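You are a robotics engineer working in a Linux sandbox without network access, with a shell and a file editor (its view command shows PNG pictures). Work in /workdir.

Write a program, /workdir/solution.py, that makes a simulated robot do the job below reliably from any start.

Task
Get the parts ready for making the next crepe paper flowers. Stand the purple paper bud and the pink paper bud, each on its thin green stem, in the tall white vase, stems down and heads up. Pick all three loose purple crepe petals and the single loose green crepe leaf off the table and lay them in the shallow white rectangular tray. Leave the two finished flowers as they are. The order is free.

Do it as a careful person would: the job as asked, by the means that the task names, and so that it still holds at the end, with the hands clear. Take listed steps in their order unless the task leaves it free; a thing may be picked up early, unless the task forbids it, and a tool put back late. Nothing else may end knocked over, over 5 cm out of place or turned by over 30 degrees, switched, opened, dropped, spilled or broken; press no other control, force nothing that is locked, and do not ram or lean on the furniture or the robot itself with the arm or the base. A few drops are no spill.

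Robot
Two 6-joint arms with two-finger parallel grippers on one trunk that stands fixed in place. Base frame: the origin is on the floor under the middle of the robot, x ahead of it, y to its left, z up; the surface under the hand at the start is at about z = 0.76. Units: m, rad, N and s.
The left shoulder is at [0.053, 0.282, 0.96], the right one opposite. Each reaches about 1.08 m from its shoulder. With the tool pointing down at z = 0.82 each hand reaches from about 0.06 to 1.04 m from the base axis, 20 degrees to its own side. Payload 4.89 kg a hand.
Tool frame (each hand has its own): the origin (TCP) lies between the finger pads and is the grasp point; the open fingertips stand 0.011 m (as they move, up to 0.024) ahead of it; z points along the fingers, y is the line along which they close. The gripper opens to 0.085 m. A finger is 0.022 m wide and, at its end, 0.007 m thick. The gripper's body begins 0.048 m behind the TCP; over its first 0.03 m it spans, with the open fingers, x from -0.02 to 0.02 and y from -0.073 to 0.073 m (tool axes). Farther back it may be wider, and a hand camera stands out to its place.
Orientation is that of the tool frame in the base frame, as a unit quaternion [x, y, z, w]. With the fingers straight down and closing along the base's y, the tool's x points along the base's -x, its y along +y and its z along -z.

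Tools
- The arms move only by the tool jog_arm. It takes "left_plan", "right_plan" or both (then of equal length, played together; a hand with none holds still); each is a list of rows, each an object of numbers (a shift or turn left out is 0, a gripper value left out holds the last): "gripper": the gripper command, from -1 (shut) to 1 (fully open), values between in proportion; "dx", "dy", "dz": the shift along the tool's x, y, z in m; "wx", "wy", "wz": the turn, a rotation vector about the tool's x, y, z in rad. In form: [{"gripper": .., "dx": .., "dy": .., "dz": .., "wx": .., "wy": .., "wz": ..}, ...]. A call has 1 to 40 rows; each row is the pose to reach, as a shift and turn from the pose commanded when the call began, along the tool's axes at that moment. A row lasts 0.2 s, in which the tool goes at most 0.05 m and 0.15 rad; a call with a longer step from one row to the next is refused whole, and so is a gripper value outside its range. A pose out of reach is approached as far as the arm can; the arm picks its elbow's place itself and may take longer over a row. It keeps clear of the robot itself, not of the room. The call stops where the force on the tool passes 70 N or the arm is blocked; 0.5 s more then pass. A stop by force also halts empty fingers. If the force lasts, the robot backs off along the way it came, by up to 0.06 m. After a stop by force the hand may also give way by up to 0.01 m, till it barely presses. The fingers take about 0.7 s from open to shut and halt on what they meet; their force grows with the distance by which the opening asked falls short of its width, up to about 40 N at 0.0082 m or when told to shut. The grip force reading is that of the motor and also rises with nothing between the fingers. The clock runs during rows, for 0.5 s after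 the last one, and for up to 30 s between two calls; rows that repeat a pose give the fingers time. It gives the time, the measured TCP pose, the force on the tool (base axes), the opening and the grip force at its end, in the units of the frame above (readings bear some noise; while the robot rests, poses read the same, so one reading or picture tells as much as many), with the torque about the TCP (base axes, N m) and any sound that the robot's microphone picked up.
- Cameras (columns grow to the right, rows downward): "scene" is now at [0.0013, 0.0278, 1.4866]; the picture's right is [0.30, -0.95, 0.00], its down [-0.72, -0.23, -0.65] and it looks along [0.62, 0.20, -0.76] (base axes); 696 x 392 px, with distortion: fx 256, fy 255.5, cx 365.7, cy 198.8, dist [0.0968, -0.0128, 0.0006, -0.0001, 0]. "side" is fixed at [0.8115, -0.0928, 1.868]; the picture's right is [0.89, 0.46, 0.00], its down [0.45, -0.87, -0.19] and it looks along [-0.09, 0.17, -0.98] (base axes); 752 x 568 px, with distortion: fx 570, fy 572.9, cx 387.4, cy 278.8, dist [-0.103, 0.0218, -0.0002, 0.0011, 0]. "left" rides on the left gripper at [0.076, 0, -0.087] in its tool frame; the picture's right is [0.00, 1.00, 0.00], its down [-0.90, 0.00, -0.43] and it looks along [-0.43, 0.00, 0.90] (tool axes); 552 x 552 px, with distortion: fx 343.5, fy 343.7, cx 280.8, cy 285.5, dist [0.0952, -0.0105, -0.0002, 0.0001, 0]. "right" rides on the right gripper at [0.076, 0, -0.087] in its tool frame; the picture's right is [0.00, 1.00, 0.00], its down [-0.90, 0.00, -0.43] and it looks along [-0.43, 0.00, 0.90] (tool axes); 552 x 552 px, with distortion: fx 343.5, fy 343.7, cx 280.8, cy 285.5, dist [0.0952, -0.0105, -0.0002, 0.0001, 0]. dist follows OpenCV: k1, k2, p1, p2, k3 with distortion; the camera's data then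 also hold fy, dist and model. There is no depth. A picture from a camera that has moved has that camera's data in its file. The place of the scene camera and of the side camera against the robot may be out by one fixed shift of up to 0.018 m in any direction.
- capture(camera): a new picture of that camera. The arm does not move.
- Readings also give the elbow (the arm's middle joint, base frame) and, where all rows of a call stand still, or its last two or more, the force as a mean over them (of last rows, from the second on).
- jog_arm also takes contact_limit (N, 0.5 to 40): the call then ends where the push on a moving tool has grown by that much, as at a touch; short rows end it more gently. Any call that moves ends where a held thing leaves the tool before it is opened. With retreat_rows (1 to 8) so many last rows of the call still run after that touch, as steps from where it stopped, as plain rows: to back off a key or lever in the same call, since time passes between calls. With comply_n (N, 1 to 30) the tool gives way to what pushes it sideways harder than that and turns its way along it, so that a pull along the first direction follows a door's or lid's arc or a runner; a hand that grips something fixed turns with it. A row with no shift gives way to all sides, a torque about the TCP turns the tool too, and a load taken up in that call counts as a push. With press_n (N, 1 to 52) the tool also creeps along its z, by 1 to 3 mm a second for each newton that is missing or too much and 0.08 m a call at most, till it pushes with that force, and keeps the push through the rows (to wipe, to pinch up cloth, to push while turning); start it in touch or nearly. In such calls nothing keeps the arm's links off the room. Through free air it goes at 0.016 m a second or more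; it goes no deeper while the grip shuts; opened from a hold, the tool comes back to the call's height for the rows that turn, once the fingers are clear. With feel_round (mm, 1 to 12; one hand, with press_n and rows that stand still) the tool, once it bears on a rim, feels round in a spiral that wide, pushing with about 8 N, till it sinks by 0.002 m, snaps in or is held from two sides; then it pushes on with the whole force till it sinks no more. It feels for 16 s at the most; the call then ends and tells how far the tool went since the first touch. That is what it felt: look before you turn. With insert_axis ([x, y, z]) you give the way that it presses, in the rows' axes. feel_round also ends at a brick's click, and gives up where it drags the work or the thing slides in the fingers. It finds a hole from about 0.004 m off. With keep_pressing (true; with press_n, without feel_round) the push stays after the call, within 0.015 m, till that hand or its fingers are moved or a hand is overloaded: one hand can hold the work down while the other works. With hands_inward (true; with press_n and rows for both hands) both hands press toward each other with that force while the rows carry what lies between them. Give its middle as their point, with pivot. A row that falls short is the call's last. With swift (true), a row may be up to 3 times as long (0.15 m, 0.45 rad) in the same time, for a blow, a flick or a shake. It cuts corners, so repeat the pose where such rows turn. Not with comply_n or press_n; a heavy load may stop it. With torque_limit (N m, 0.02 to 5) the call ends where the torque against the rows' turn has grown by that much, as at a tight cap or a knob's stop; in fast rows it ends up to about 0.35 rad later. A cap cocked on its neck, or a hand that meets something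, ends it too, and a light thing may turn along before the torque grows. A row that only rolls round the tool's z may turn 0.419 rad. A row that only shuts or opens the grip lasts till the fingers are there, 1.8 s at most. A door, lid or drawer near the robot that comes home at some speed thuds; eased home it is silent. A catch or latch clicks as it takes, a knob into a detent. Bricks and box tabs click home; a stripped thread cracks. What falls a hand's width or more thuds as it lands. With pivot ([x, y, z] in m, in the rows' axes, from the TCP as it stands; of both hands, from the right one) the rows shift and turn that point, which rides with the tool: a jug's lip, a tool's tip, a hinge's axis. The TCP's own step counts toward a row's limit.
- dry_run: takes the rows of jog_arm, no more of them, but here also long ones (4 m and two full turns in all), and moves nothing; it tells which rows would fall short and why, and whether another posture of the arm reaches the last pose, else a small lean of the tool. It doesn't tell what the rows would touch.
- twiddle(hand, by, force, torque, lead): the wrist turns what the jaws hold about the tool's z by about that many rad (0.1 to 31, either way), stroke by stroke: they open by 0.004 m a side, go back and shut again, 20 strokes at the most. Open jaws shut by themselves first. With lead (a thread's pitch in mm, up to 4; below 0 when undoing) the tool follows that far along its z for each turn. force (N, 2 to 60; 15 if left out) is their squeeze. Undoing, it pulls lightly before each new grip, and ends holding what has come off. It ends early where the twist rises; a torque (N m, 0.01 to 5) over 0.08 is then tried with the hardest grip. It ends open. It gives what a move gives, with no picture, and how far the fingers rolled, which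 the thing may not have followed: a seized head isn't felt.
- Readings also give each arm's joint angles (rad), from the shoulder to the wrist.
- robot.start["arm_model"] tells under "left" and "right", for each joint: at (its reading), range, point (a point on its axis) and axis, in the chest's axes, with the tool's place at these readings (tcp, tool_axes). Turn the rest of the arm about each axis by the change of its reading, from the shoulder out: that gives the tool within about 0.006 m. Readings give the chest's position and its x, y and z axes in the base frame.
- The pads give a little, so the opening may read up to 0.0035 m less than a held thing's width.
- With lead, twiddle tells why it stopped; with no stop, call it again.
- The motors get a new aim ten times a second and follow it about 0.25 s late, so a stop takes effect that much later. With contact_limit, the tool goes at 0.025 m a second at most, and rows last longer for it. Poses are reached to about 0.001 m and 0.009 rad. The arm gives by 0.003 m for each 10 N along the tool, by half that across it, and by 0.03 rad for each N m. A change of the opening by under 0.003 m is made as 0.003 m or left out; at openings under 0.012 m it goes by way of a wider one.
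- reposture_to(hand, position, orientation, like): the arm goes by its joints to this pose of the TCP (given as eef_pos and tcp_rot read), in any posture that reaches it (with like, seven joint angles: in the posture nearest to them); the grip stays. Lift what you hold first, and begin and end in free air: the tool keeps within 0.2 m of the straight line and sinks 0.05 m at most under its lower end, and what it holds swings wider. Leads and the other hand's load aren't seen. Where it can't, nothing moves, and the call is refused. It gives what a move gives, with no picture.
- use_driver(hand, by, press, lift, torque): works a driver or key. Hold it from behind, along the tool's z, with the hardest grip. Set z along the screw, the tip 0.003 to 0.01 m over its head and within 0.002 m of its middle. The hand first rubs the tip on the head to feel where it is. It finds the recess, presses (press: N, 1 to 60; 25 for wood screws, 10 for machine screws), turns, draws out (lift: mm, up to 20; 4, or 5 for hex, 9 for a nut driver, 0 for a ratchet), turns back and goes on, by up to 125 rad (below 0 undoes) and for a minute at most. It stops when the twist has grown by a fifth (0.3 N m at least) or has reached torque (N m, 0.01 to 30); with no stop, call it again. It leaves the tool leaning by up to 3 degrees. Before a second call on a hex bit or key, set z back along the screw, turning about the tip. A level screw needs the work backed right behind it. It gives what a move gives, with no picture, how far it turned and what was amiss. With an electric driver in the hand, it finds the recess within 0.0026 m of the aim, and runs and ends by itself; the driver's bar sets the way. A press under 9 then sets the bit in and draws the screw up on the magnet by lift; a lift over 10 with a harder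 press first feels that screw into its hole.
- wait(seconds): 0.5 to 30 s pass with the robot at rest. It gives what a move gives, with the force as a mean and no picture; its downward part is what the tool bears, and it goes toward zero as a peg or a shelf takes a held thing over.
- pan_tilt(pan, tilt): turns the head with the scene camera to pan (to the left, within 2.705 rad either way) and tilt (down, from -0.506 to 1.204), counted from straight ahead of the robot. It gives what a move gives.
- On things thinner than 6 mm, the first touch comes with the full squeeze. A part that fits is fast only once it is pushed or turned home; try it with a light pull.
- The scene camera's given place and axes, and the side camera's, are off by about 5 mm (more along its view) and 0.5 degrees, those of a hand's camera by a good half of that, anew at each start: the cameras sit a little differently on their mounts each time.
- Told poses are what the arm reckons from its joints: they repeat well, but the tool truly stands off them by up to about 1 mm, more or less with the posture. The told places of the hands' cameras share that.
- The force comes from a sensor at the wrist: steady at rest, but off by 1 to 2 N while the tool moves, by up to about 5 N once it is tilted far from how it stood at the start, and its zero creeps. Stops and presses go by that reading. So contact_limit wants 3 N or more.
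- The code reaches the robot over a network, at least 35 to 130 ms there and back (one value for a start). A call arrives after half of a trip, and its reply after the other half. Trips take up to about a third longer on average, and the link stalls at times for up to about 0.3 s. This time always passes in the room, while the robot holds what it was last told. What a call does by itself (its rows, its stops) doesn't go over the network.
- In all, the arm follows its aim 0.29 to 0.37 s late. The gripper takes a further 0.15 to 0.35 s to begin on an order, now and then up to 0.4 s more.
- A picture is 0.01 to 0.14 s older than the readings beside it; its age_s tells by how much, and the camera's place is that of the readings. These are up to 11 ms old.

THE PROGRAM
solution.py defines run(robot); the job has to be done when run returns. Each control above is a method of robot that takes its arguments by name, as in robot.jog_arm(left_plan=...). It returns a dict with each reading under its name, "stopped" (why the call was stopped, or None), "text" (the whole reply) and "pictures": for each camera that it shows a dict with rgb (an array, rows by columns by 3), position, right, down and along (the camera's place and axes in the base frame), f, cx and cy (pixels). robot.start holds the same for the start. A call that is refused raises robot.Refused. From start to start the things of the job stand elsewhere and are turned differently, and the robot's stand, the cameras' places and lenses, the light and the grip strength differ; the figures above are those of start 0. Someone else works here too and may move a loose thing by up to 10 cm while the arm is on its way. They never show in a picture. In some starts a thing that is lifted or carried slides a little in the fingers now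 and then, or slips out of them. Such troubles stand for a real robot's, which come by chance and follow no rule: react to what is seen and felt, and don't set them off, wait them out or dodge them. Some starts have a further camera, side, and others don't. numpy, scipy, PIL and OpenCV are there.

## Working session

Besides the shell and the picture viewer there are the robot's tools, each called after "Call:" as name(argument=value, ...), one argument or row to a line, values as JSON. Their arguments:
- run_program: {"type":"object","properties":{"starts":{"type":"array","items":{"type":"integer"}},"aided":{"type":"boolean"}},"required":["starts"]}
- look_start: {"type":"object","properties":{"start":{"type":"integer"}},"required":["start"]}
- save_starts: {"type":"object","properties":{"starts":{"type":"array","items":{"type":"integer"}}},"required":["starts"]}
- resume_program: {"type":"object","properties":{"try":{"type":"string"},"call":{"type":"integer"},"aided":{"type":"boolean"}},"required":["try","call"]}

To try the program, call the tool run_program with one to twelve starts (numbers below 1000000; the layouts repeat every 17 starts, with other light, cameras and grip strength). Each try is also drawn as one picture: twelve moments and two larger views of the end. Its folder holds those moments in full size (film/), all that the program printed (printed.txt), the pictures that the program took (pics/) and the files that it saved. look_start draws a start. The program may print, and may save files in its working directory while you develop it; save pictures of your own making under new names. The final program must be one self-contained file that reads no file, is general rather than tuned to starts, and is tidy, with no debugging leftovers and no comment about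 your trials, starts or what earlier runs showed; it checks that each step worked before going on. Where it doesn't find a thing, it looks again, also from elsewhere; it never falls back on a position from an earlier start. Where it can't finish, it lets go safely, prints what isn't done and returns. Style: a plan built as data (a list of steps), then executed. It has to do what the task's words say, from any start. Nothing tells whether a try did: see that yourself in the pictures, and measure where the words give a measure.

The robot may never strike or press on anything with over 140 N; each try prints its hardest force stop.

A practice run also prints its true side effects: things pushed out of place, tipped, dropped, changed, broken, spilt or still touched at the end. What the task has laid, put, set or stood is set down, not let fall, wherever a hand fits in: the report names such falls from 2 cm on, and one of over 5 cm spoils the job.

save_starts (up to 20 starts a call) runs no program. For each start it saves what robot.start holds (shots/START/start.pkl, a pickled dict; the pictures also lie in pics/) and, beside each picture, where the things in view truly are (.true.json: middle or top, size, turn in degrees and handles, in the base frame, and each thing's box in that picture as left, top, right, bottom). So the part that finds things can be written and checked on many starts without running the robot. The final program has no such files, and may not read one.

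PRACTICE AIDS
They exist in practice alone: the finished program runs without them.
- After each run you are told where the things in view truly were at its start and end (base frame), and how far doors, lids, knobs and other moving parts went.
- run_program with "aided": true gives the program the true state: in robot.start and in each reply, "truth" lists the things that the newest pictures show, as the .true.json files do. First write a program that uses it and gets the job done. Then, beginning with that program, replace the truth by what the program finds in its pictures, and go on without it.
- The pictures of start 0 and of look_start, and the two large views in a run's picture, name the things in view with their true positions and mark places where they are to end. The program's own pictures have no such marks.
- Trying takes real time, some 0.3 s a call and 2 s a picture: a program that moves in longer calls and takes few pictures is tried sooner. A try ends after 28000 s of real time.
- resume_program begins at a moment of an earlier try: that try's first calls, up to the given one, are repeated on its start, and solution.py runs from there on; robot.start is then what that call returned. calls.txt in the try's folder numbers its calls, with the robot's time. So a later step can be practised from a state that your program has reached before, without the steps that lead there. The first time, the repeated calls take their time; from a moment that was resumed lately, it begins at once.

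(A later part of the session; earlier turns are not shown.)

```bash
cd /workdir; ls; ls runs | tail -20; wc -l src/*; cat src/a_head.py
```

```text
build.sh
dev
mont.py
ov.py
pics
runs
shots
solution.py
src
start0
015_start0
015_start11
015_start12
015_start2
015_start4
015_start5
015_start6
015_start7
016_start0
016_start11
016_start12
016_start2
016_start5
016_start7
017_start0
017_start1
017_start13
017_start3
017_start5
017_start9
  226 src/a_head.py
  388 src/b_see.py
  230 src/c_move.py
  613 src/d_job.py
 1457 total
"""Lay the loose crepe petals and the leaf in the tray, and stand both paper buds in the vase.

Paper pieces are pinched at the very tip, so that they are not crushed. A piece that lies too
near to something else is first slid clear under the fingertips. A bud is picked up by its stem,
passed to the other hand, which holds it just below the head, and lowered into the vase.
Everything is found with the two hand cameras, and looked at again just before it is used.

Units are m and rad, in the robot's base frame. A pose is a 4 x 4 matrix.
"""
from collections import Counter, namedtuple
from itertools import product

import cv2
import numpy as np
from scipy.ndimage import map_coordinates
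from scipy.spatial.distance import cdist
from scipy.spatial.transform import Rotation

Step = namedtuple("Step", "action thing")

PREPARATION = [
    Step("true_up_camera", "left"),
    Step("true_up_camera", "right"),
]
PLAN = [
    Step("lay_in_tray", "leaf"),
    Step("lay_in_tray", "petal"),
    Step("lay_in_tray", "petal"),
    Step("lay_in_tray", "petal"),
    Step("stand_in_vase", "purple bud"),
    Step("stand_in_vase", "pink bud"),
]
TRIES_PER_STEP, ROUNDS, LOOKS = 4, 3, 5

# The table and the things on it. Heights count from the table top.
TABLE = 0.76
FLAT_HEIGHT, CLUTTER_HEIGHT = 0.022, 0.075
SHELF_FRONT, SHELF_BOTTOM, TRUNK_RADIUS = 0.92, 1.32, 0.14
VASE_HEIGHTS = np.array([0.0, 0.02, 0.06, 0.10, 0.12, 0.14, 0.16, 0.175, 0.19])
VASE_RADII = np.array([0.035, 0.039, 0.043, 0.047, 0.0465, 0.041, 0.034, 0.030, 0.031])
VASE_MOUTH, VASE_FLOOR, VASE_HEIGHT = 0.026, 0.007, 0.19
TRAY_HALF = np.array([0.085, 0.0625])
TRAY_FLOOR, TRAY_HEIGHT = 0.004, 0.022
STEM_LENGTH, HEAD_MIDDLE, BUD_LENGTH = 0.19, 0.2155, 0.247
STEM_RADIUS, HEAD_RADIUS = 0.0022, 0.0125
MOVED_AT_MOST = 0.12

# A paper piece: its colour and size; how much of its tip (and of its blunt end, if that will do too)
# goes between the fingers; how far from them lies the point that is put on its place in the tray;
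# and these places: the shifts along the tray, and the turns against the tray that fit there.
Paper = namedtuple("Paper", "colour length width area bites middle shifts turns")
PAPERS = {
    "petal": Paper("purple", 0.088, 0.047, 0.0027, (0.0095,), 0.039, (-0.036, 0.036, 0.0), (1.57, 1.3, 1.84, 1.0, 2.14)),
    "leaf": Paper("green", 0.160, 0.038, 0.0040, (0.024, 0.018), 0.064, (0.0,), (0.58, -0.58)),
}
BUDS = {"purple bud": "purple", "pink bud": "pink"}

# The hands.
HANDS = ("left", "right")
OTHER = {"left": "right", "right": "left"}
SIDE = {"left": 1, "right": -1}
WIDE, AROUND_TIP, OFF_TIP, AROUND_STEM, OFF_STEM, FINGERS_TOGETHER = 0.085, 0.036, 0.02, 0.014, 0.013, 0.014
FINGER_REACH, FINGER_HALF, FINGER_THICKNESS = 0.024, 0.011, 0.007
PINCH_IN_TOOL = np.array([FINGER_HALF, 0.0, 0.014])
CAMERA_IN_TOOL = np.array([0.076, 0.0, -0.087])
APPROACH, HOVER = 0.105, 0.038
LIGHT_TOUCH, PRESS, SNAG = 3, 4, 10

# The spots on the table that the hands look at to find things, the last ones only if need be.
SURVEY = [("left", 0.50, 0.2), ("right", 0.50, -0.3), ("left", 0.85, 0.15), ("right", 0.85, -0.3)]
SEARCH = [("left", 0.72, -0.05), ("left", 0.95, -0.05), ("left", 0.70, 0.42),
          ("right", 0.42, -0.05), ("right", 0.92, -0.1), ("right", 0.65, -0.55)]

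UP = np.array([0.0, 0.0, 1.0])


class Failed(Exception):
    """A step did not work; the message tells what was seen or felt."""


class Missing(Failed):
    """A thing was not found, though the whole table was searched."""


# ---------------------------------------------------------------- geometry

def norm(v):
    return np.linalg.norm(v, axis=-1)


def unit(v):
    v = np.asarray(v, float)
    return v / np.maximum(norm(v), 1e-9)[..., None]


def dot(a, b):
    return np.sum(a * b, axis=-1)


def level(v):
    """The horizontal part of a vector."""
    return v * np.array([1.0, 1.0, 0.0])


def span(v):
    """The horizontal length of a vector."""
    return norm(level(v))


def angle_between(a, b):
    return np.arccos(np.clip(dot(a, b), -1, 1))


def heading(angle):
    return np.stack([np.cos(angle), np.sin(angle), np.zeros_like(angle)], axis=-1)


def bearing(v):
    return np.arctan2(v[..., 1], v[..., 0])


def compass(count):
    """So many bearings, evenly all round."""
    return np.arange(count) * 2 * np.pi / count


def at_height(point, z):
    return level(point) + z * UP


def turned(v, axis, angle):
    return Rotation.from_rotvec(unit(axis) * angle).apply(v)


def either_way(*values):
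    """The values with both signs, in the order given."""
    return [sign * v for v in values for sign in ((1, -1) if v else (1,))]


def grid(*axes):
    return np.stack(np.meshgrid(*axes, indexing="ij"), axis=-1).reshape(-1, len(axes))


def steps(reach, step):
    count = int(round(reach / step))
    return np.arange(-count, count + 1) * step


def pose(point, x, z):
    """The pose at a point with this z axis and its x axis as near as can be to the given one."""
    point, x, z = np.broadcast_arrays(point, x, unit(z))
    x = unit(x - z * dot(x, z)[..., None])
    matrix = np.zeros(z.shape[:-1] + (4, 4))
    matrix[..., :3, :] = np.stack([x, np.cross(z, x), z, point], axis=-1)
    matrix[..., 3, 3] = 1.0
    return matrix


def origin(matrix):
    return matrix[..., :3, 3]


def shifted(matrix, shift):
    moved = matrix.copy()
    moved[..., :3, 3] += shift
    return moved


def backed_off(matrix, distance):
    """A tool pose, drawn back along the fingers."""
    return shifted(matrix, -distance * matrix[..., :3, 2])


def placed(matrix, points):
    """Points given in the frame of a pose (or of many), in the base frame."""
    return points @ np.swapaxes(matrix[..., :3, :3], -1, -2) + origin(matrix)[..., None, :]


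def between(start, goal, pace, via=(), long_way=False):
    """Poses that lead from one pose to another, in steps that fit the rows of a move."""
    corners = np.array([origin(start), *via, origin(goal)])
    lengths = np.concatenate([[0.0], np.cumsum(norm(np.diff(corners, axis=0)))])
    change = start[:3, :3].T @ goal[:3, :3]
    swing = unit(np.cross(UP, change[:, 2])) * angle_between(UP, change[:, 2])
    roll = bearing(Rotation.from_rotvec(-swing).apply(change[:, 0]))
    roll -= long_way * np.sign(roll) * 2 * np.pi
    count = int(max(lengths[-1] / pace, np.hypot(norm(swing), roll) / 0.13)) + 1
    parts = np.arange(1, count + 1) / count
    turns = Rotation.from_rotvec(np.outer(parts, swing)) * Rotation.from_rotvec(np.outer(parts * roll, UP))
    axes = start[:3, :3] @ turns.as_matrix()
    points = np.stack([np.interp(parts * lengths[-1], lengths, c) for c in corners.T], axis=-1)
    return pose(points, axes[..., 0], axes[..., 2])


def balls(points, radius):
    """Points with a radius added as their fourth number."""
    return np.concatenate([points, np.broadcast_to(radius, points.shape[:-1])[..., None]], axis=-1)


def balls_in(matrix, spheres):
    """Balls given in the frame of a pose (or of many), in the base frame."""
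    return balls(placed(matrix, spheres[:, :3]), spheres[:, 3])


def apart(spheres, others):
    """How far each ball stays from the nearest of the others."""
    gaps = (cdist(spheres[..., :3].reshape(-1, 3), others[:, :3]) - others[:, 3]).min(axis=1)
    return gaps.reshape(spheres.shape[:-1]) - spheres[..., 3]


def past_corner(aside, above):
    """The distance from an upright body, given how far a point is beside it and above it."""
    return np.where(np.minimum(aside, above) > 0, np.hypot(aside, above), np.maximum(aside, above))


def cheapest(costs, room, need):
    """The index of the cheapest choice that has the room it needs; spare room counts as a gain."""
    costs = np.where(room >= need, costs - 60 * np.minimum(room, need + 0.012), np.inf)
    return int(np.argmin(costs)) if np.isfinite(costs).any() else None


def finger_reach(opening):
    """How far the fingertips stand ahead of the grasp point."""
    return FINGER_REACH - 0.013 * (opening / WIDE) ** 3
```

```bash
cd /workdir; cat src/b_see.py
```

```text
# ---------------------------------------------------------------- seeing

Tray = namedtuple("Tray", "middle yaw")
Piece = namedtuple("Piece", "middle axis length width outline")
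Bud = namedtuple("Bud", "end axis")


def on_bud(bud, along):
    """The point of a bud that lies so far from the free end of its stem."""
    return bud.end + np.multiply.outer(along, bud.axis)


def bud_in(matrix, bud):
    """A bud given in the frame of a pose, in the base frame."""
    return Bud(placed(matrix, bud.end)[0], matrix[:3, :3] @ bud.axis)


class Picture:
    """A picture of a hand camera, sorted by colour, with the camera's geometry."""

    def __init__(self, data, opening, in_the_way):
        self.eye = np.array(data["position"], float)
        self.axes = np.array([data["right"], data["down"], data["along"]], float)
        self.focal = np.array([data["f"], data.get("fy", data["f"])], float)
        self.centre = np.array([data["cx"], data["cy"]], float)
        self.dist = np.array(data.get("dist", np.zeros(5)), float)
        rgb = cv2.GaussianBlur(np.asarray(data["rgb"], np.float32) / 255, (0, 0), 0.7)
        hue, saturation, value = cv2.split(cv2.cvtColor(rgb, cv2.COLOR_RGB2HSV))
        chroma = saturation * value
        self.masks = {
            "purple": (hue > 255) & (hue < 314) & ((saturation < 0.7) | (hue < 297)) & (chroma > 0.2),
            "pink": (hue > 322) & (saturation > 0.5) & (chroma > 0.25),
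            "green": (hue > 62) & (hue < 135) & (saturation > 0.3) & (chroma > 0.13),
            "white": (saturation < 0.25) & (value > 0.62),
            "coloured": (saturation > 0.36) & (value > 0.2) & ((hue < 150) | (hue > 250)),
        }
        self.grey = rgb.min(axis=2)
        self.neutral = ((saturation < 0.3) & (value > 0.3)).astype(np.float32)
        self.seen = ~self._own_hand(opening)
        self.clear = self.seen & ~self.behind(in_the_way)

    def _own_hand(self, opening):
        """The pixels that the camera's own gripper covers."""
        half, tip = opening / 2, finger_reach(opening)
        pad = grid([-0.012, 0.012], [half - 0.001, half + 0.009], [tip + 0.002, tip - 0.04])
        link = np.vstack([grid([-0.018, 0.018], [half - 0.001, half + 0.027], [tip - 0.036]),
                          grid([-0.02, 0.02], [min(half, 0.03) - 0.001, 0.075], [-0.052])])
        palm = grid([-0.02, 0.02], [0.0, 0.075], [-0.052])
        tool_to_camera = np.array([[0, 1, 0], [-0.903, 0, -0.43], [-0.43, 0, 0.903]])
        mask = np.zeros(self.grey.shape, np.uint8)
        for part, side in product((pad, link, palm), (1, -1)):
            local = (part * [1, side, 1] - CAMERA_IN_TOOL) @ tool_to_camera.T
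            corners = local[:, :2] / local[:, 2:] * self.focal + self.centre
            cv2.fillConvexPoly(mask, cv2.convexHull(corners.astype(np.int32)), 1)
        return cv2.dilate(mask, np.ones((15, 15), np.uint8)) > 0

    def project(self, points):
        """The pixels of points (far outside the picture if out of view), and their depths."""
        local = (points - self.eye) @ self.axes.T
        depth = local[..., 2]
        xy = local[..., :2] / np.maximum(depth, 1e-3)[..., None]
        r2 = np.minimum(dot(xy, xy), 2.5)[..., None]
        return xy * (1 + self.dist[0] * r2 + self.dist[1] * r2 ** 2) * self.focal + self.centre, depth

    def lift(self, pixels, point, normal=UP):
        """Where the rays of pixels meet the plane through a point."""
        bent = (np.asarray(pixels, float) - self.centre) / self.focal
        xy = bent
        for _ in range(6):
            r2 = dot(xy, xy)[..., None]
            xy = bent / (1 + self.dist[0] * r2 + self.dist[1] * r2 ** 2)
        rays = xy @ self.axes[:2] + self.axes[2]
        return self.eye + rays * (((point - self.eye) @ normal) / (rays @ normal))[..., None]

    def sample(self, image, points):
        """The values of an image at the places of points; 0 outside the picture."""
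        pixels, _ = self.project(points)
        return map_coordinates(np.asarray(image, np.float32), [pixels[..., 1], pixels[..., 0]], order=1)

    def outlines(self, mask):
        contours, _ = cv2.findContours(mask.astype(np.uint8), cv2.RETR_EXTERNAL, cv2.CHAIN_APPROX_NONE)
        return [c[:, 0].astype(float) for c in contours if len(c) >= 12]

    def behind(self, spheres):
        """The pixels that balls cover."""
        mask = np.zeros(self.grey.shape, np.uint8)
        for pixel, depth, radius in zip(*self.project(spheres[:, :3]), spheres[:, 3]):
            if depth > 1.2 * radius:
                size = 1.2 * radius / depth * self.focal[0] + 2
                cv2.circle(mask, (int(pixel[0]), int(pixel[1])), int(size), 1, -1)
        return mask > 0

    def covered_by(self, loops, grow=0):
        """The pixels inside the hull of each set of points."""
        mask = np.zeros(self.grey.shape, np.uint8)
        for loop in loops:
            pixels, depth = self.project(loop)
            if depth.min() > 0.02:
                cv2.fillConvexPoly(mask, cv2.convexHull(np.rint(pixels).astype(np.int32)), 1)
        return cv2.dilate(mask, np.ones((2 * grow + 1,) * 2, np.uint8)) > 0


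def shape_of(outline, normal=UP):
    """Area, centroid and long axis of a closed outline that lies in a plane."""
    first = unit(np.cross(normal, np.eye(3)[np.argmin(np.abs(normal))]))
    basis = np.array([first, np.cross(normal, first)])
    m = cv2.moments(((outline - outline[0]) @ basis.T * 1000).astype(np.float32))
    area = max(m["m00"], 1e-6)
    angle = 0.5 * np.arctan2(2 * m["mu11"], m["mu20"] - m["mu02"])
    centroid = outline[0] + np.array([m["m10"], m["m01"]]) @ basis / area / 1000
    return area * 1e-6, centroid, np.array([np.cos(angle), np.sin(angle)]) @ basis


def find_pieces(picture, kind):
    """The petals or leaves that a picture shows whole, each with its axis from the tip to the blunt end."""
    paper, found = PAPERS[kind], []
    for pixels in picture.outlines(picture.masks[paper.colour] & picture.seen):
        outline = picture.lift(pixels, (TABLE + 0.002) * UP)
        area, centroid, axis = shape_of(outline)
        along, across = (outline - centroid) @ axis, (outline - centroid) @ np.cross(UP, axis)
        length, width = np.ptp(along), np.ptp(across)
        if not (0.85 < length / paper.length < 1.15 and 0.4 < width / paper.width < 1.3
                and 0.4 < area / paper.area < 1.3 and area > 0.5 * length * width):
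            continue
        halo = outline + 0.006 * unit(outline - centroid)
        if picture.sample(picture.seen, halo).min() < 0.5 or picture.sample(picture.masks["pink"], halo).mean() > 0.2:
            continue
        middle = at_height(centroid + axis * (along.max() + along.min()) / 2, TABLE)
        front, back = (np.ptp(across[way > way.max() - 0.004]) for way in (along, -along))
        found.append(Piece(middle, axis if front > back else -axis, length, width, outline))
    return found


def end_of(piece, inward):
    """The end of a piece from which it runs this way."""
    along = piece.outline @ inward
    return at_height(piece.outline[along < along.min() + 0.002].mean(axis=0) - 0.001 * inward, TABLE)


def lies_still(picture, kind, piece):
    """Whether a picture shows a piece in the place where it was."""
    inner = piece.middle + 0.7 * (piece.outline - piece.middle)
    covered = picture.sample(picture.masks[PAPERS[kind].colour] & picture.seen, inner).mean()
    return covered > 0.7 * max(picture.sample(picture.seen, inner).mean(), 0.4)


def find_buds(picture, kind, point, normal, least_shown):
    """The buds of this kind in a plane, the clearest first: a head of its colour on a green line."""
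    green = cv2.GaussianBlur(picture.masks["green"].astype(np.float32), (0, 0), 1.0)
    stem = np.linspace(0.03, HEAD_MIDDLE - 0.005, 40)
    angles, offsets = grid(np.add.outer([0, np.pi], steps(0.5, 0.006)).ravel(), steps(0.004, 0.001)).T
    found = []
    for pixels in picture.outlines(picture.masks[BUDS[kind]] & picture.seen):
        outline = picture.lift(pixels, point, normal)
        area, head, long_axis = shape_of(outline, normal)
        if not (0.0005 < area < 0.0019 and 0.04 < np.ptp(outline @ long_axis) < 0.075 and picture.project(head)[1] > 0):
            continue
        down = np.outer(np.cos(angles), long_axis) + np.outer(np.sin(angles), np.cross(normal, long_axis))
        aside = np.cross(normal, down)[:, None]
        lines = head + offsets[:, None, None] * aside + stem[:, None] * down[:, None]
        flanks = np.maximum(picture.sample(green, lines + 0.008 * aside), picture.sample(green, lines - 0.008 * aside))
        shown = np.maximum(picture.sample(picture.seen, lines).sum(axis=1), 0.5 * len(stem))
        scores = (picture.sample(green, lines) * (1 - flanks)).sum(axis=1) / shown - 0.3 * np.abs(np.sin(angles))
        k = np.argmax(scores)
        if scores[k] > least_shown:
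            found.append((scores[k], Bud(head + offsets[k] * aside[k, 0] + HEAD_MIDDLE * down[k], -down[k])))
    return [bud for _, bud in sorted(found, key=lambda pair: -pair[0])]


def find_lying_buds(picture, kind):
    """The buds of this kind that rest on the table, on the head and on the end of the stem."""
    found = []
    for bud in find_buds(picture, kind, (TABLE + 0.009) * UP, UP, 0.4):
        end, head = picture.project(on_bud(bud, [0.0, HEAD_MIDDLE]))[0]
        end, head = picture.lift(end, (TABLE + STEM_RADIUS) * UP), picture.lift(head, (TABLE + 0.011) * UP)
        found.append(Bud(head - HEAD_MIDDLE * unit(head - end), unit(head - end)))
    return found


def outline_of(thing):
    """Points round a piece, or along a bud."""
    return thing.outline if isinstance(thing, Piece) else on_bud(thing, np.linspace(0, BUD_LENGTH, 9))


def middle_of(thing):
    return thing.middle if isinstance(thing, Piece) else on_bud(thing, BUD_LENGTH / 2)


def find_held_piece(picture, kind, tool):
    """The angle by which the piece between the fingers points off the tool's x; None if none is there."""
    angles, radii = steps(1.0, 0.02), np.arange(0.008, 0.1, 0.002)
    spokes = PINCH_IN_TOOL + heading(angles)[:, None] * radii[:, None]
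    covered = picture.sample(picture.masks[PAPERS[kind].colour], placed(tool, spokes)) > 0.5
    joined = np.logical_and.accumulate(covered.any(axis=0))
    if not joined[radii < 0.03].all():
        return None
    return np.average(angles, weights=(covered & joined) @ radii ** 2)


def find_head(pictures, kind, vase):
    """Where the head of a bud stands over the vase's mouth, counted from its foot; two pictures must agree."""
    places = grid(steps(0.045, 0.003), steps(0.045, 0.003), VASE_FLOOR + HEAD_MIDDLE + steps(0.009, 0.003))
    points = vase + places[:, None] + np.outer(steps(0.012, 0.006), UP)
    cover = np.sort([p.sample(p.masks[BUDS[kind]], points).mean(axis=1) for p in pictures], axis=0)[-2]
    return places[cover > 0.9 * cover.max()].mean(axis=0) if cover.max() > 0.55 else None


def vase_rings(middle, count=24):
    """Circles round the vase at the heights of its profile."""
    ring = heading(np.linspace(0, 2 * np.pi, count, endpoint=False))
    return middle + VASE_HEIGHTS[:, None, None] * UP + VASE_RADII[:, None, None] * ring


def vase_edge(picture, places):
    """Points on the vase with outward directions, and which of them lie on its outline."""
    points = vase_rings(np.zeros(3)).reshape(-1, 3) + at_height(places, TABLE)[:, None]
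    outward = unit(level(vase_rings(np.zeros(3)).reshape(-1, 3)))
    rays = points - picture.eye
    on_outline = np.ones(points.shape[:2], bool)
    for height, radius in zip(VASE_HEIGHTS, VASE_RADII):
        crossing = picture.eye + rays * ((TABLE + height - picture.eye[2]) / rays[..., 2])[..., None]
        on_outline &= span(crossing - places[:, None]) > radius - 0.0008
    return points, outward, on_outline


def tray_rim(tray, inset=0.0):
    """Points along the tray's rim, and their outward directions."""
    sides = np.linspace(-0.8, 0.8, 12)
    local = np.vstack([grid([-1, 1], sides), grid(sides, [-1, 1])])
    outward = np.where(np.abs(local) == 1, local, 0.0)
    basis = np.stack([heading(tray.yaw), heading(tray.yaw + np.pi / 2)], axis=-2)
    middle = at_height(tray.middle, TABLE + TRAY_HEIGHT)[..., None, :]
    return middle + (local * TRAY_HALF - inset * outward) @ basis, outward @ basis


def tray_edge(picture, places):
    points, outward = tray_rim(Tray(places, places[:, 2]))
    return points, outward, np.ones(points.shape[:2], bool)


def edge_match(pictures, edge, places, band):
    """How well white meets dark along a thing's outline at each place, and how much of it shows."""
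    total, shown = np.zeros(len(places)), np.zeros(len(places))
    for picture in pictures:
        points, outward, on_outline = edge(picture, places)
        inner, outer = points - band * outward, points + band * outward
        weight = on_outline * picture.sample(picture.clear, outer) / on_outline.sum(axis=1, keepdims=True)
        step = picture.sample(picture.grey, inner) - picture.sample(picture.grey, outer)
        total += (weight * np.tanh(step / 0.15) * picture.sample(picture.neutral, inner)).sum(axis=1)
        shown += weight.sum(axis=1)
    return total / (shown + 0.15), shown


def fit_edge(pictures, edge, places, turn_step):
    """The best of the places (x, y, yaw) for a white thing, refined; None if none fits."""
    if not len(places):
        return None
    scores, _ = edge_match(pictures, edge, places, 0.007)
    best, best_score = None, 0.45
    for _ in range(3):
        place = places[np.argmax(scores)]
        scores[span(places - place) < 0.04] = -1
        for step, band in ((0.003, 0.004), (0.001, 0.0025)):
            turns = steps(3, 1) * step * turn_step if turn_step else [0.0]
            near = place + grid(steps(3 * step, step), steps(3 * step, step), turns)
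            fine, _ = edge_match(pictures, edge, near, band)
            place = near[np.argmax(fine)]
        if fine.max() > best_score:
            best, best_score = place, fine.max()
    return best


def where_shown(pictures, places, offsets, mask_of):
    """The places at which a mask holds at these offsets, in most of the pictures that show them."""
    points = at_height(places, TABLE)[:, None] + offsets
    hits = sum(p.sample(mask_of(p) & p.clear, points).sum(axis=1) for p in pictures)
    shown = sum(p.sample(p.clear, points).sum(axis=1) for p in pictures)
    return places[(shown > 0.15 * len(offsets)) & (hits > 0.6 * shown)]


def search_area(near):
    """Places a centimetre apart: round a point, or all over the reachable part of the table."""
    if near is None:
        return grid(np.arange(0.25, 1.12, 0.01), np.arange(-0.75, 0.65, 0.01), [0.0])
    return level(near) + grid(steps(MOVED_AT_MOST, 0.01), steps(MOVED_AT_MOST, 0.01), [0.0])


def find_vase(pictures, near=None):
    """The middle of the vase's foot."""
    body = vase_rings(np.zeros(3), 6)[[1, 3, 5]].reshape(-1, 3) * [0.85, 0.85, 1]
    places = where_shown(pictures, search_area(near), body, lambda p: (p.neutral > 0) & (p.grey > 0.42))
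    place = fit_edge(pictures, vase_edge, places, 0)
    return None if place is None else at_height(place, TABLE)


def find_tray(pictures, near=None):
    floor = grid(steps(0.04, 0.02), steps(0.04, 0.02), [TRAY_HEIGHT])
    places = where_shown(pictures, search_area(near), floor,
                         lambda p: p.masks["white"] | p.masks["purple"] | p.masks["green"])
    places = where_shown(pictures, places, floor * [1.2, 1.2, 1],
                         lambda p: cv2.dilate(p.masks["white"].astype(np.uint8), np.ones((41, 41))) > 0)
    turned_places = (places[:, None] + np.outer(np.arange(0, np.pi, np.pi / 20), UP)).reshape(-1, 3)
    place = fit_edge(pictures, tray_edge, turned_places, 10)
    return None if place is None else Tray(at_height(place, TABLE), place[2])


def in_tray(tray, points, inset=0.0):
    """Which points lie within the tray's rim."""
    local = (points - tray.middle) @ heading(tray.yaw + np.array([0, np.pi / 2])).T
    return np.all(np.abs(local) < TRAY_HALF - inset, axis=-1)


class Clutter:
    """What a picture from above shows round a thing: flat things, and bulky ones such as the flowers."""

    def __init__(self, picture, tray, own_outline=None):
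        self.picture = picture
        things = picture.masks["coloured"] | picture.masks["white"]
        if own_outline is not None:
            things &= ~picture.covered_by([own_outline], 3)
        flat = picture.covered_by([tray_rim(tray, -0.012)[0]] + [p.outline for p in find_pieces(picture, "leaf")], 3)
        flat |= picture.masks["purple"]
        bulky = cv2.morphologyEx((things & ~flat).astype(np.uint8), cv2.MORPH_OPEN, np.ones((13, 13), np.uint8))
        bulky = (cv2.dilate(bulky, np.ones((25, 25), np.uint8)) > 0) & things & ~flat
        self.layers = [(cv2.distanceTransform((~mask).astype(np.uint8), cv2.DIST_L2, 5), height)
                       for mask, height in ((things, FLAT_HEIGHT), (bulky, CLUTTER_HEIGHT))]

    def room(self, spheres):
        """How far each ball stays from these things."""
        centres, gaps = spheres[..., :3], []
        pixels, depth = self.picture.project(centres)
        for distances, height in self.layers:
            aside = map_coordinates(distances, [pixels[..., 1], pixels[..., 0]], order=1, mode="nearest")
            gaps.append(past_corner(aside * depth / self.picture.focal[0], centres[..., 2] - TABLE - height))
        return np.min(gaps, axis=0) - spheres[..., 3]


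class Scene:
    """What is known of the table: the vase, the buds in it, the tray and the loose things."""

    def __init__(self):
        self.vase = self.tray = None
        self.heads, self.loose = {}, {}

    def read(self, pictures):
        """Find everything anew. What more pictures show comes first."""
        self.vase, self.tray = find_vase(pictures), find_tray(pictures)
        for kind in (*PAPERS, *BUDS):
            sightings = [thing for picture in pictures for thing in self.loose_in(picture, kind)]
            middles = np.array([middle_of(thing) for thing in sightings]).reshape(-1, 3)
            same = cdist(middles, middles) < 0.03
            order = np.argsort(-same.sum(axis=1), kind="stable")
            self.loose[kind] = [sightings[k] for k in order if not same[k, :k].any()]

    def loose_in(self, picture, kind):
        """The things of a kind that a picture shows on the table, not in the tray or the vase."""
        if kind in BUDS:
            return find_lying_buds(picture, kind)
        pieces = find_pieces(picture, kind)
        if self.tray is not None:
            pieces = [piece for piece in pieces if in_tray(self.tray, piece.outline).mean() < 0.8]
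        if self.vase is not None:
            to_heads = self.vase + (VASE_FLOOR + HEAD_MIDDLE) * UP - picture.eye
            pieces = [piece for piece in pieces if norm(np.cross(to_heads, unit(piece.middle - picture.eye))) > 0.045]
        return pieces

    def follow_vase(self, picture):
        """Keep track of the vase, if a picture shows most of it."""
        found = None if self.vase is None else find_vase([picture], self.vase)
        if found is not None and edge_match([picture], vase_edge, found[None], 0.004)[1][0] > 0.6:
            self.vase = found

    def room(self, spheres, slack=0.0):
        """How far each ball stays from the shelf, the trunk, the vase and its buds. Slack allows for a moved vase."""
        centres = spheres[..., :3]
        shelf = SHELF_FRONT if self.vase is None else max(SHELF_FRONT, self.vase[0] - 0.03)
        gaps = [np.maximum(shelf - centres[..., 0], SHELF_BOTTOM - centres[..., 2]), span(centres) - TRUNK_RADIUS]
        height = centres[..., 2] - TABLE
        above = height - (VASE_FLOOR + BUD_LENGTH if slack and self.heads else VASE_HEIGHT)
        if self.vase is None:
            gaps.append(above)
        else:
            aside = span(centres - self.vase) - np.interp(height, VASE_HEIGHTS, VASE_RADII) - slack
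            gaps.append(past_corner(aside, above))
            gaps += [norm(centres - self.vase - head) - 0.025 for head in self.heads.values()]
        return np.min(gaps, axis=0) - spheres[..., 3]
```

```bash
cd /workdir; cat src/c_move.py
```

```text
# ---------------------------------------------------------------- moving

# What a hand holds, and how: for a bud, the bud in the tool frame; for a piece, its angle against the tool's x.
Load = namedtuple("Load", "kind grip")


def hand_balls(opening):
    """Balls that cover a gripper and its camera, in the tool frame."""
    half, tip = opening / 2, finger_reach(opening)
    pad = balls(grid([-0.006, 0.006], [half + 0.003], tip - np.array([0.006, 0.016, 0.026])), 0.006)
    links = [[0, half + 0.012, tip - 0.044, 0.016], [0, half / 2 + 0.031, -0.044, 0.018],
             [0, half / 4 + 0.043, -0.067, 0.021], [0, 0.015, -0.068, 0.022]]
    body = [[0, 0, -0.095, 0.034], [-0.036, 0, -0.097, 0.027], [0.045, 0, -0.1, 0.025], [0.078, 0, -0.095, 0.028]]
    shaft = balls(grid([0.0], [0.0], [-0.125, -0.155, -0.19]), 0.042)
    finger = np.vstack([pad, links])
    return np.vstack([finger, finger * [1, -1, 1, 1], body, shaft])


def load_balls(load):
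    """Balls that cover what a hand holds, in the tool frame."""
    if load is None:
        return np.zeros((0, 4))
    if load.kind in PAPERS:
        along = np.arange(0.015, PAPERS[load.kind].length - 0.02, 0.012)
        return balls(PINCH_IN_TOOL + np.outer(along, heading(load.grip)), 0.017)
    return np.vstack([balls(on_bud(load.grip, np.arange(0, STEM_LENGTH, 0.015)), STEM_RADIUS),
                      balls(on_bud(load.grip, HEAD_MIDDLE + steps(0.018, 0.018)), HEAD_RADIUS)])


class Arm:
    """The links of one arm, elbow up, with their lengths taken from the robot's own model."""

    def __init__(self, model, chest):
        points, normal = np.array(model["point"]) + chest, np.array(model["axis"][1])
        pointing = np.array(model["tool_axes"][2])
        self.base = at_height(points[0], points[1, 2])
        self.offsets = (points - self.base) @ normal
        flat = points - np.outer(self.offsets, normal)
        self.upper, self.fore = norm(flat[3] - flat[1]), norm(flat[4] - flat[3])
        self.wrist = (points[6] - points[5]) @ unit(np.cross(pointing, normal))
        self.tool = (np.array(model["tcp"]) + chest - points[5]) @ pointing

    def links(self, poses):
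        """Balls that cover the forearm and wrist at tool poses, and which poses are well within reach."""
        pointing = poses[:, :3, 2]
        hub = origin(poses) - self.tool * pointing
        out = span(hub - self.base)
        swing = bearing(hub - self.base) - np.arcsin(np.clip(self.offsets[5] / out, -1, 1))
        ahead, normal = heading(swing), heading(swing + np.pi / 2)
        link = unit(np.cross(pointing, normal))
        wrist = hub - self.wrist * link
        far, high = dot(wrist - self.base, ahead), wrist[:, 2] - self.base[2]
        cosine = (far ** 2 + high ** 2 - self.upper ** 2 - self.fore ** 2) / (2 * self.upper * self.fore)
        bend = np.arccos(np.clip(cosine, -1, 1))
        lean = np.arctan2(far, high) - np.arctan2(self.fore * np.sin(bend), self.upper + self.fore * np.cos(bend))
        droop = np.arctan2(dot(link, ahead), link[:, 2])
        reached = ((bend > 0.28) & (bend < 2.6) & (droop > -0.3) & (droop < 2.15) & (out > 0.27)
                   & (lean + bend + np.pi / 2 - droop < 4.45) & (np.abs(dot(pointing, normal)) < 0.9)
                   & (dot(poses[:, :3, 0], link) < 0.982))
        elbow = self.base + self.upper * (np.sin(lean)[:, None] * ahead + np.cos(lean)[:, None] * UP)
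        fore_end = wrist + (self.offsets[4] - self.offsets[5]) * normal
        forearm = [elbow + part * (fore_end - elbow) for part in np.linspace(0, 1, 6)]
        return balls(np.stack([hub, wrist, (wrist + fore_end) / 2, *forearm], axis=1), 0.062), reached


class Rig:
    """The two arms with their cameras: moves that are checked before and after."""

    def __init__(self, robot, scene):
        self.robot, self.scene, self.reading = robot, scene, robot.start
        chest = np.array(robot.start["chest position"])
        self.arms = {hand: Arm(robot.start["arm_model"][hand], chest) for hand in HANDS}
        self.loads = dict.fromkeys(HANDS)
        self.camera_errors = {hand: np.zeros(3) for hand in HANDS}

    def pose(self, hand):
        axes = Rotation.from_quat(self.reading[hand + "_tcp_rot"]).as_matrix()
        return pose(np.array(self.reading[hand + "_eef_pos"]), axes[:, 0], axes[:, 2])

    def is_at(self, hand, goal):
        off = np.abs(self.pose(hand) - goal)
        return origin(off).max() < 0.004 and off.max() < 0.02

    def opening(self, hand):
        return self.reading[hand + "_finger_gap"]

    def body(self, hand, poses, opening=None):
        """Balls that cover an arm, its hand and its load at each pose, and which poses are within reach."""
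        opening = self.opening(hand) if opening is None else opening
        local = np.vstack([hand_balls(opening), load_balls(self.loads[hand])])
        links, reached = self.arms[hand].links(poses)
        return np.concatenate([balls_in(poses, local), links], axis=1), reached

    def body_now(self, hand):
        return self.body(hand, self.pose(hand)[None])[0][0]

    def room(self, hand, poses, opening=None, clutter=None, slack=0.0, alone=False):
        """How far an arm stays from everything else at each pose; -1 where it is out of reach."""
        spheres, reached = self.body(hand, poses, opening)
        gaps = self.scene.room(spheres, slack)
        if slack:
            gaps[spheres[..., 2] - spheres[..., 3] < TABLE + CLUTTER_HEIGHT] = -1
        if clutter is not None:
            gaps = np.minimum(gaps, clutter.room(spheres))
        if not alone:
            gaps = np.minimum(gaps, apart(spheres, self.body_now(OTHER[hand])))
        return np.where(reached, gaps.min(axis=1), -1)

    def room_to_approach(self, hand, poses, opening=None, clutter=None):
        """The least room on the way to each pose, along the fingers."""
        return np.min([self.room(hand, backed_off(poses, part * APPROACH), opening, clutter, alone=True)
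                       for part in (0, 0.3, 0.6, 1)], axis=0)

    def twist(self, hand, poses):
        """How far each pose has the camera turned from the side of the arm's own base."""
        return angle_between(poses[:, :3, 0], unit(level(self.arms[hand].base - origin(poses))))

    def see(self, hand):
        tool, load = self.pose(hand), load_balls(self.loads[hand])
        data = dict(self.robot.capture(camera=hand)["pictures"][hand])
        data["position"] = data["position"] + tool[:3, :3] @ self.camera_errors[hand]
        in_the_way = np.vstack([self.body_now(OTHER[hand]), balls_in(tool, load)])
        return Picture(data, self.opening(hand), in_the_way)

    def jog(self, hand, rows, **options):
        self.reading = self.robot.jog_arm(**{hand + "_plan": rows}, **options)
        return self.reading["stopped"]

    def follow(self, hand, poses, opening=None, **options):
        """Lead a hand through poses. Returns why the robot stopped early, if it did."""
        jaws = {} if opening is None else {"gripper": 2 * opening / WIDE - 1}
        for first in range(0, len(poses), 22):
            local = np.linalg.inv(self.pose(hand)) @ poses[first:first + 22]
            numbers = np.hstack([origin(local), Rotation.from_matrix(local[:, :3, :3]).as_rotvec()])
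            rows = [dict(zip(("dx", "dy", "dz", "wx", "wy", "wz"), row), **jaws) for row in numbers.tolist()]
            if self.jog(hand, rows, **options):
                return self.reading["stopped"]
        return None

    def pass_through(self, hand, poses, opening=None, **options):
        stopped = self.follow(hand, poses, opening, **options)
        if stopped or norm(origin(self.pose(hand)) - origin(poses[-1])) > 0.012:
            raise Failed(f"the {hand} hand did not get to its place ({stopped or 'it fell short'})")

    def move(self, hand, goal, opening=None, pace=0.025, **options):
        """Go straight to a pose."""
        self.pass_through(hand, between(self.pose(hand), goal, pace), opening, **options)

    def feel(self, hand, goal):
        """Go slowly toward a pose, up to a light touch. Returns how far is left to go."""
        self.follow(hand, between(self.pose(hand), goal, 0.0045), contact_limit=LIGHT_TOUCH)
        return norm(origin(self.pose(hand)) - origin(goal))

    def set_jaws(self, hand, opening, stages=1, **options):
        widths = np.linspace(min(self.opening(hand), WIDE), opening, stages + 1)[1:]
        self.jog(hand, [{"gripper": 2 * width / WIDE - 1} for width in widths.tolist()], **options)

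    def way_out(self, hand, start, height, opening):
        """A pose in free air, at least so high, that a short straight move from a pose leads to."""
        rise = max(height - start[2, 3], 0.0) * UP
        aside = np.vstack([np.zeros(3)] + [far * heading(compass(8)) for far in (0.06, 0.12, 0.18)])
        ends = shifted(np.repeat(start[None], len(aside), axis=0), rise + aside)
        need = min(self.room(hand, start[None], opening)[0], 0.02) - 0.004
        for end in ends[self.room(hand, ends, opening, slack=0.1) > 0.02]:
            if self.room(hand, between(start, end, 0.02), opening).min() >= need:
                return end
        return None

    def routes(self, hand, goal, opening):
        """Ways to a pose that may be free, each as three legs: out, across and in."""
        start, pace = self.pose(hand), 0.035 if self.loads[hand] else 0.045
        for height in TABLE + np.array([0.12, 0.24, 0.32, 0.42, 0.5]):
            first, last = (self.way_out(hand, end, height, opening) for end in (start, goal))
            if first is None or last is None:
                continue
            halfway = (origin(first) + origin(last)) / 2
            vias = [()] + [[halfway + far * way] for far in (0.1, 0.2) for way in heading(compass(6))]
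            for via, long_way in product(vias, (False, True)):
                across = between(first, last, pace, via, long_way)
                yield between(start, first, pace), across, between(last, goal, pace)

    def travel(self, hand, goal, opening=None):
        """Go to a pose by the shortest free way. A load is not carried over the vase's mouth."""
        widest = max(self.opening(hand), opening or 0.0)
        if self.is_at(hand, goal) and opening is None:
            return
        if self.room(hand, goal[None], opening)[0] < 0:
            raise Failed(f"the {hand} hand has no room where it is to go")
        routes = sorted(self.routes(hand, goal, widest), key=lambda legs: sum(map(len, legs)))
        for legs in routes:
            across = legs[1]
            if self.room(hand, across, widest, slack=0.1).min() < 0.018:
                continue
            if self.loads[hand] and self.scene.vase is not None:
                from_vase = span(origin(across) - self.scene.vase)
                if from_vase.min() < min(0.12, from_vase[0], from_vase[-1]) - 0.01:
                    continue
            for leg in legs:
                if len(leg) > 1 or not self.is_at(hand, leg[0]):
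                    self.pass_through(hand, leg, opening)
            return
        raise Failed(f"the {hand} hand has no free way")

    def park(self, hand):
        self.travel(hand, pose([0.42, 0.5 * SIDE[hand], TABLE + 0.46], [-1.0, 0.0, 0.0], -UP))

    def look(self, hand, targets, sights, rolls=(0.0,)):
        """Take a picture of points, along a line of sight that is free, within reach and near to the first."""
        middle = (targets.min(axis=0) + targets.max(axis=0)) / 2
        sights, rolls = np.repeat(sights, len(rolls), axis=0), np.tile(rolls, len(sights))
        eyes = middle - sights
        poses = (pose(eyes, unit(level(self.arms[hand].base - middle)) - UP, sights)
                 @ pose(np.zeros(3), heading(rolls), 0.17 * heading(rolls) + UP))
        poses = shifted(poses, -poses[:, :3, :3] @ CAMERA_IN_TOOL)
        eyes = eyes[:, None, None]
        rays = balls(eyes + np.linspace(0.4, 0.96, 24)[:, None, None] * (targets - eyes), 0.006)
        blocked = np.minimum(self.scene.room(rays), apart(rays, self.body_now(OTHER[hand]))).min(axis=1) < 0
        costs = 5 * norm(sights - sights[0]) / norm(sights[0]) + 0.3 * np.abs(rolls) + 20 * blocked.mean(axis=1)
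        opening = None if self.loads[hand] else WIDE
        k = cheapest(costs, self.room(hand, poses, opening), 0.025)
        if k is None:
            raise Failed(f"the {hand} hand has no place to look from")
        self.travel(hand, poses[k], opening)
        return self.see(hand)

    def look_down(self, hand, targets, distance, rolls=(0.0,)):
        tilted = [np.tan(tilt) * heading(compass(8)) - UP for tilt in (0.12, 0.24, 0.36, 0.5)]
        return self.look(hand, targets, distance * unit(np.vstack([-UP, *tilted])), rolls)
```

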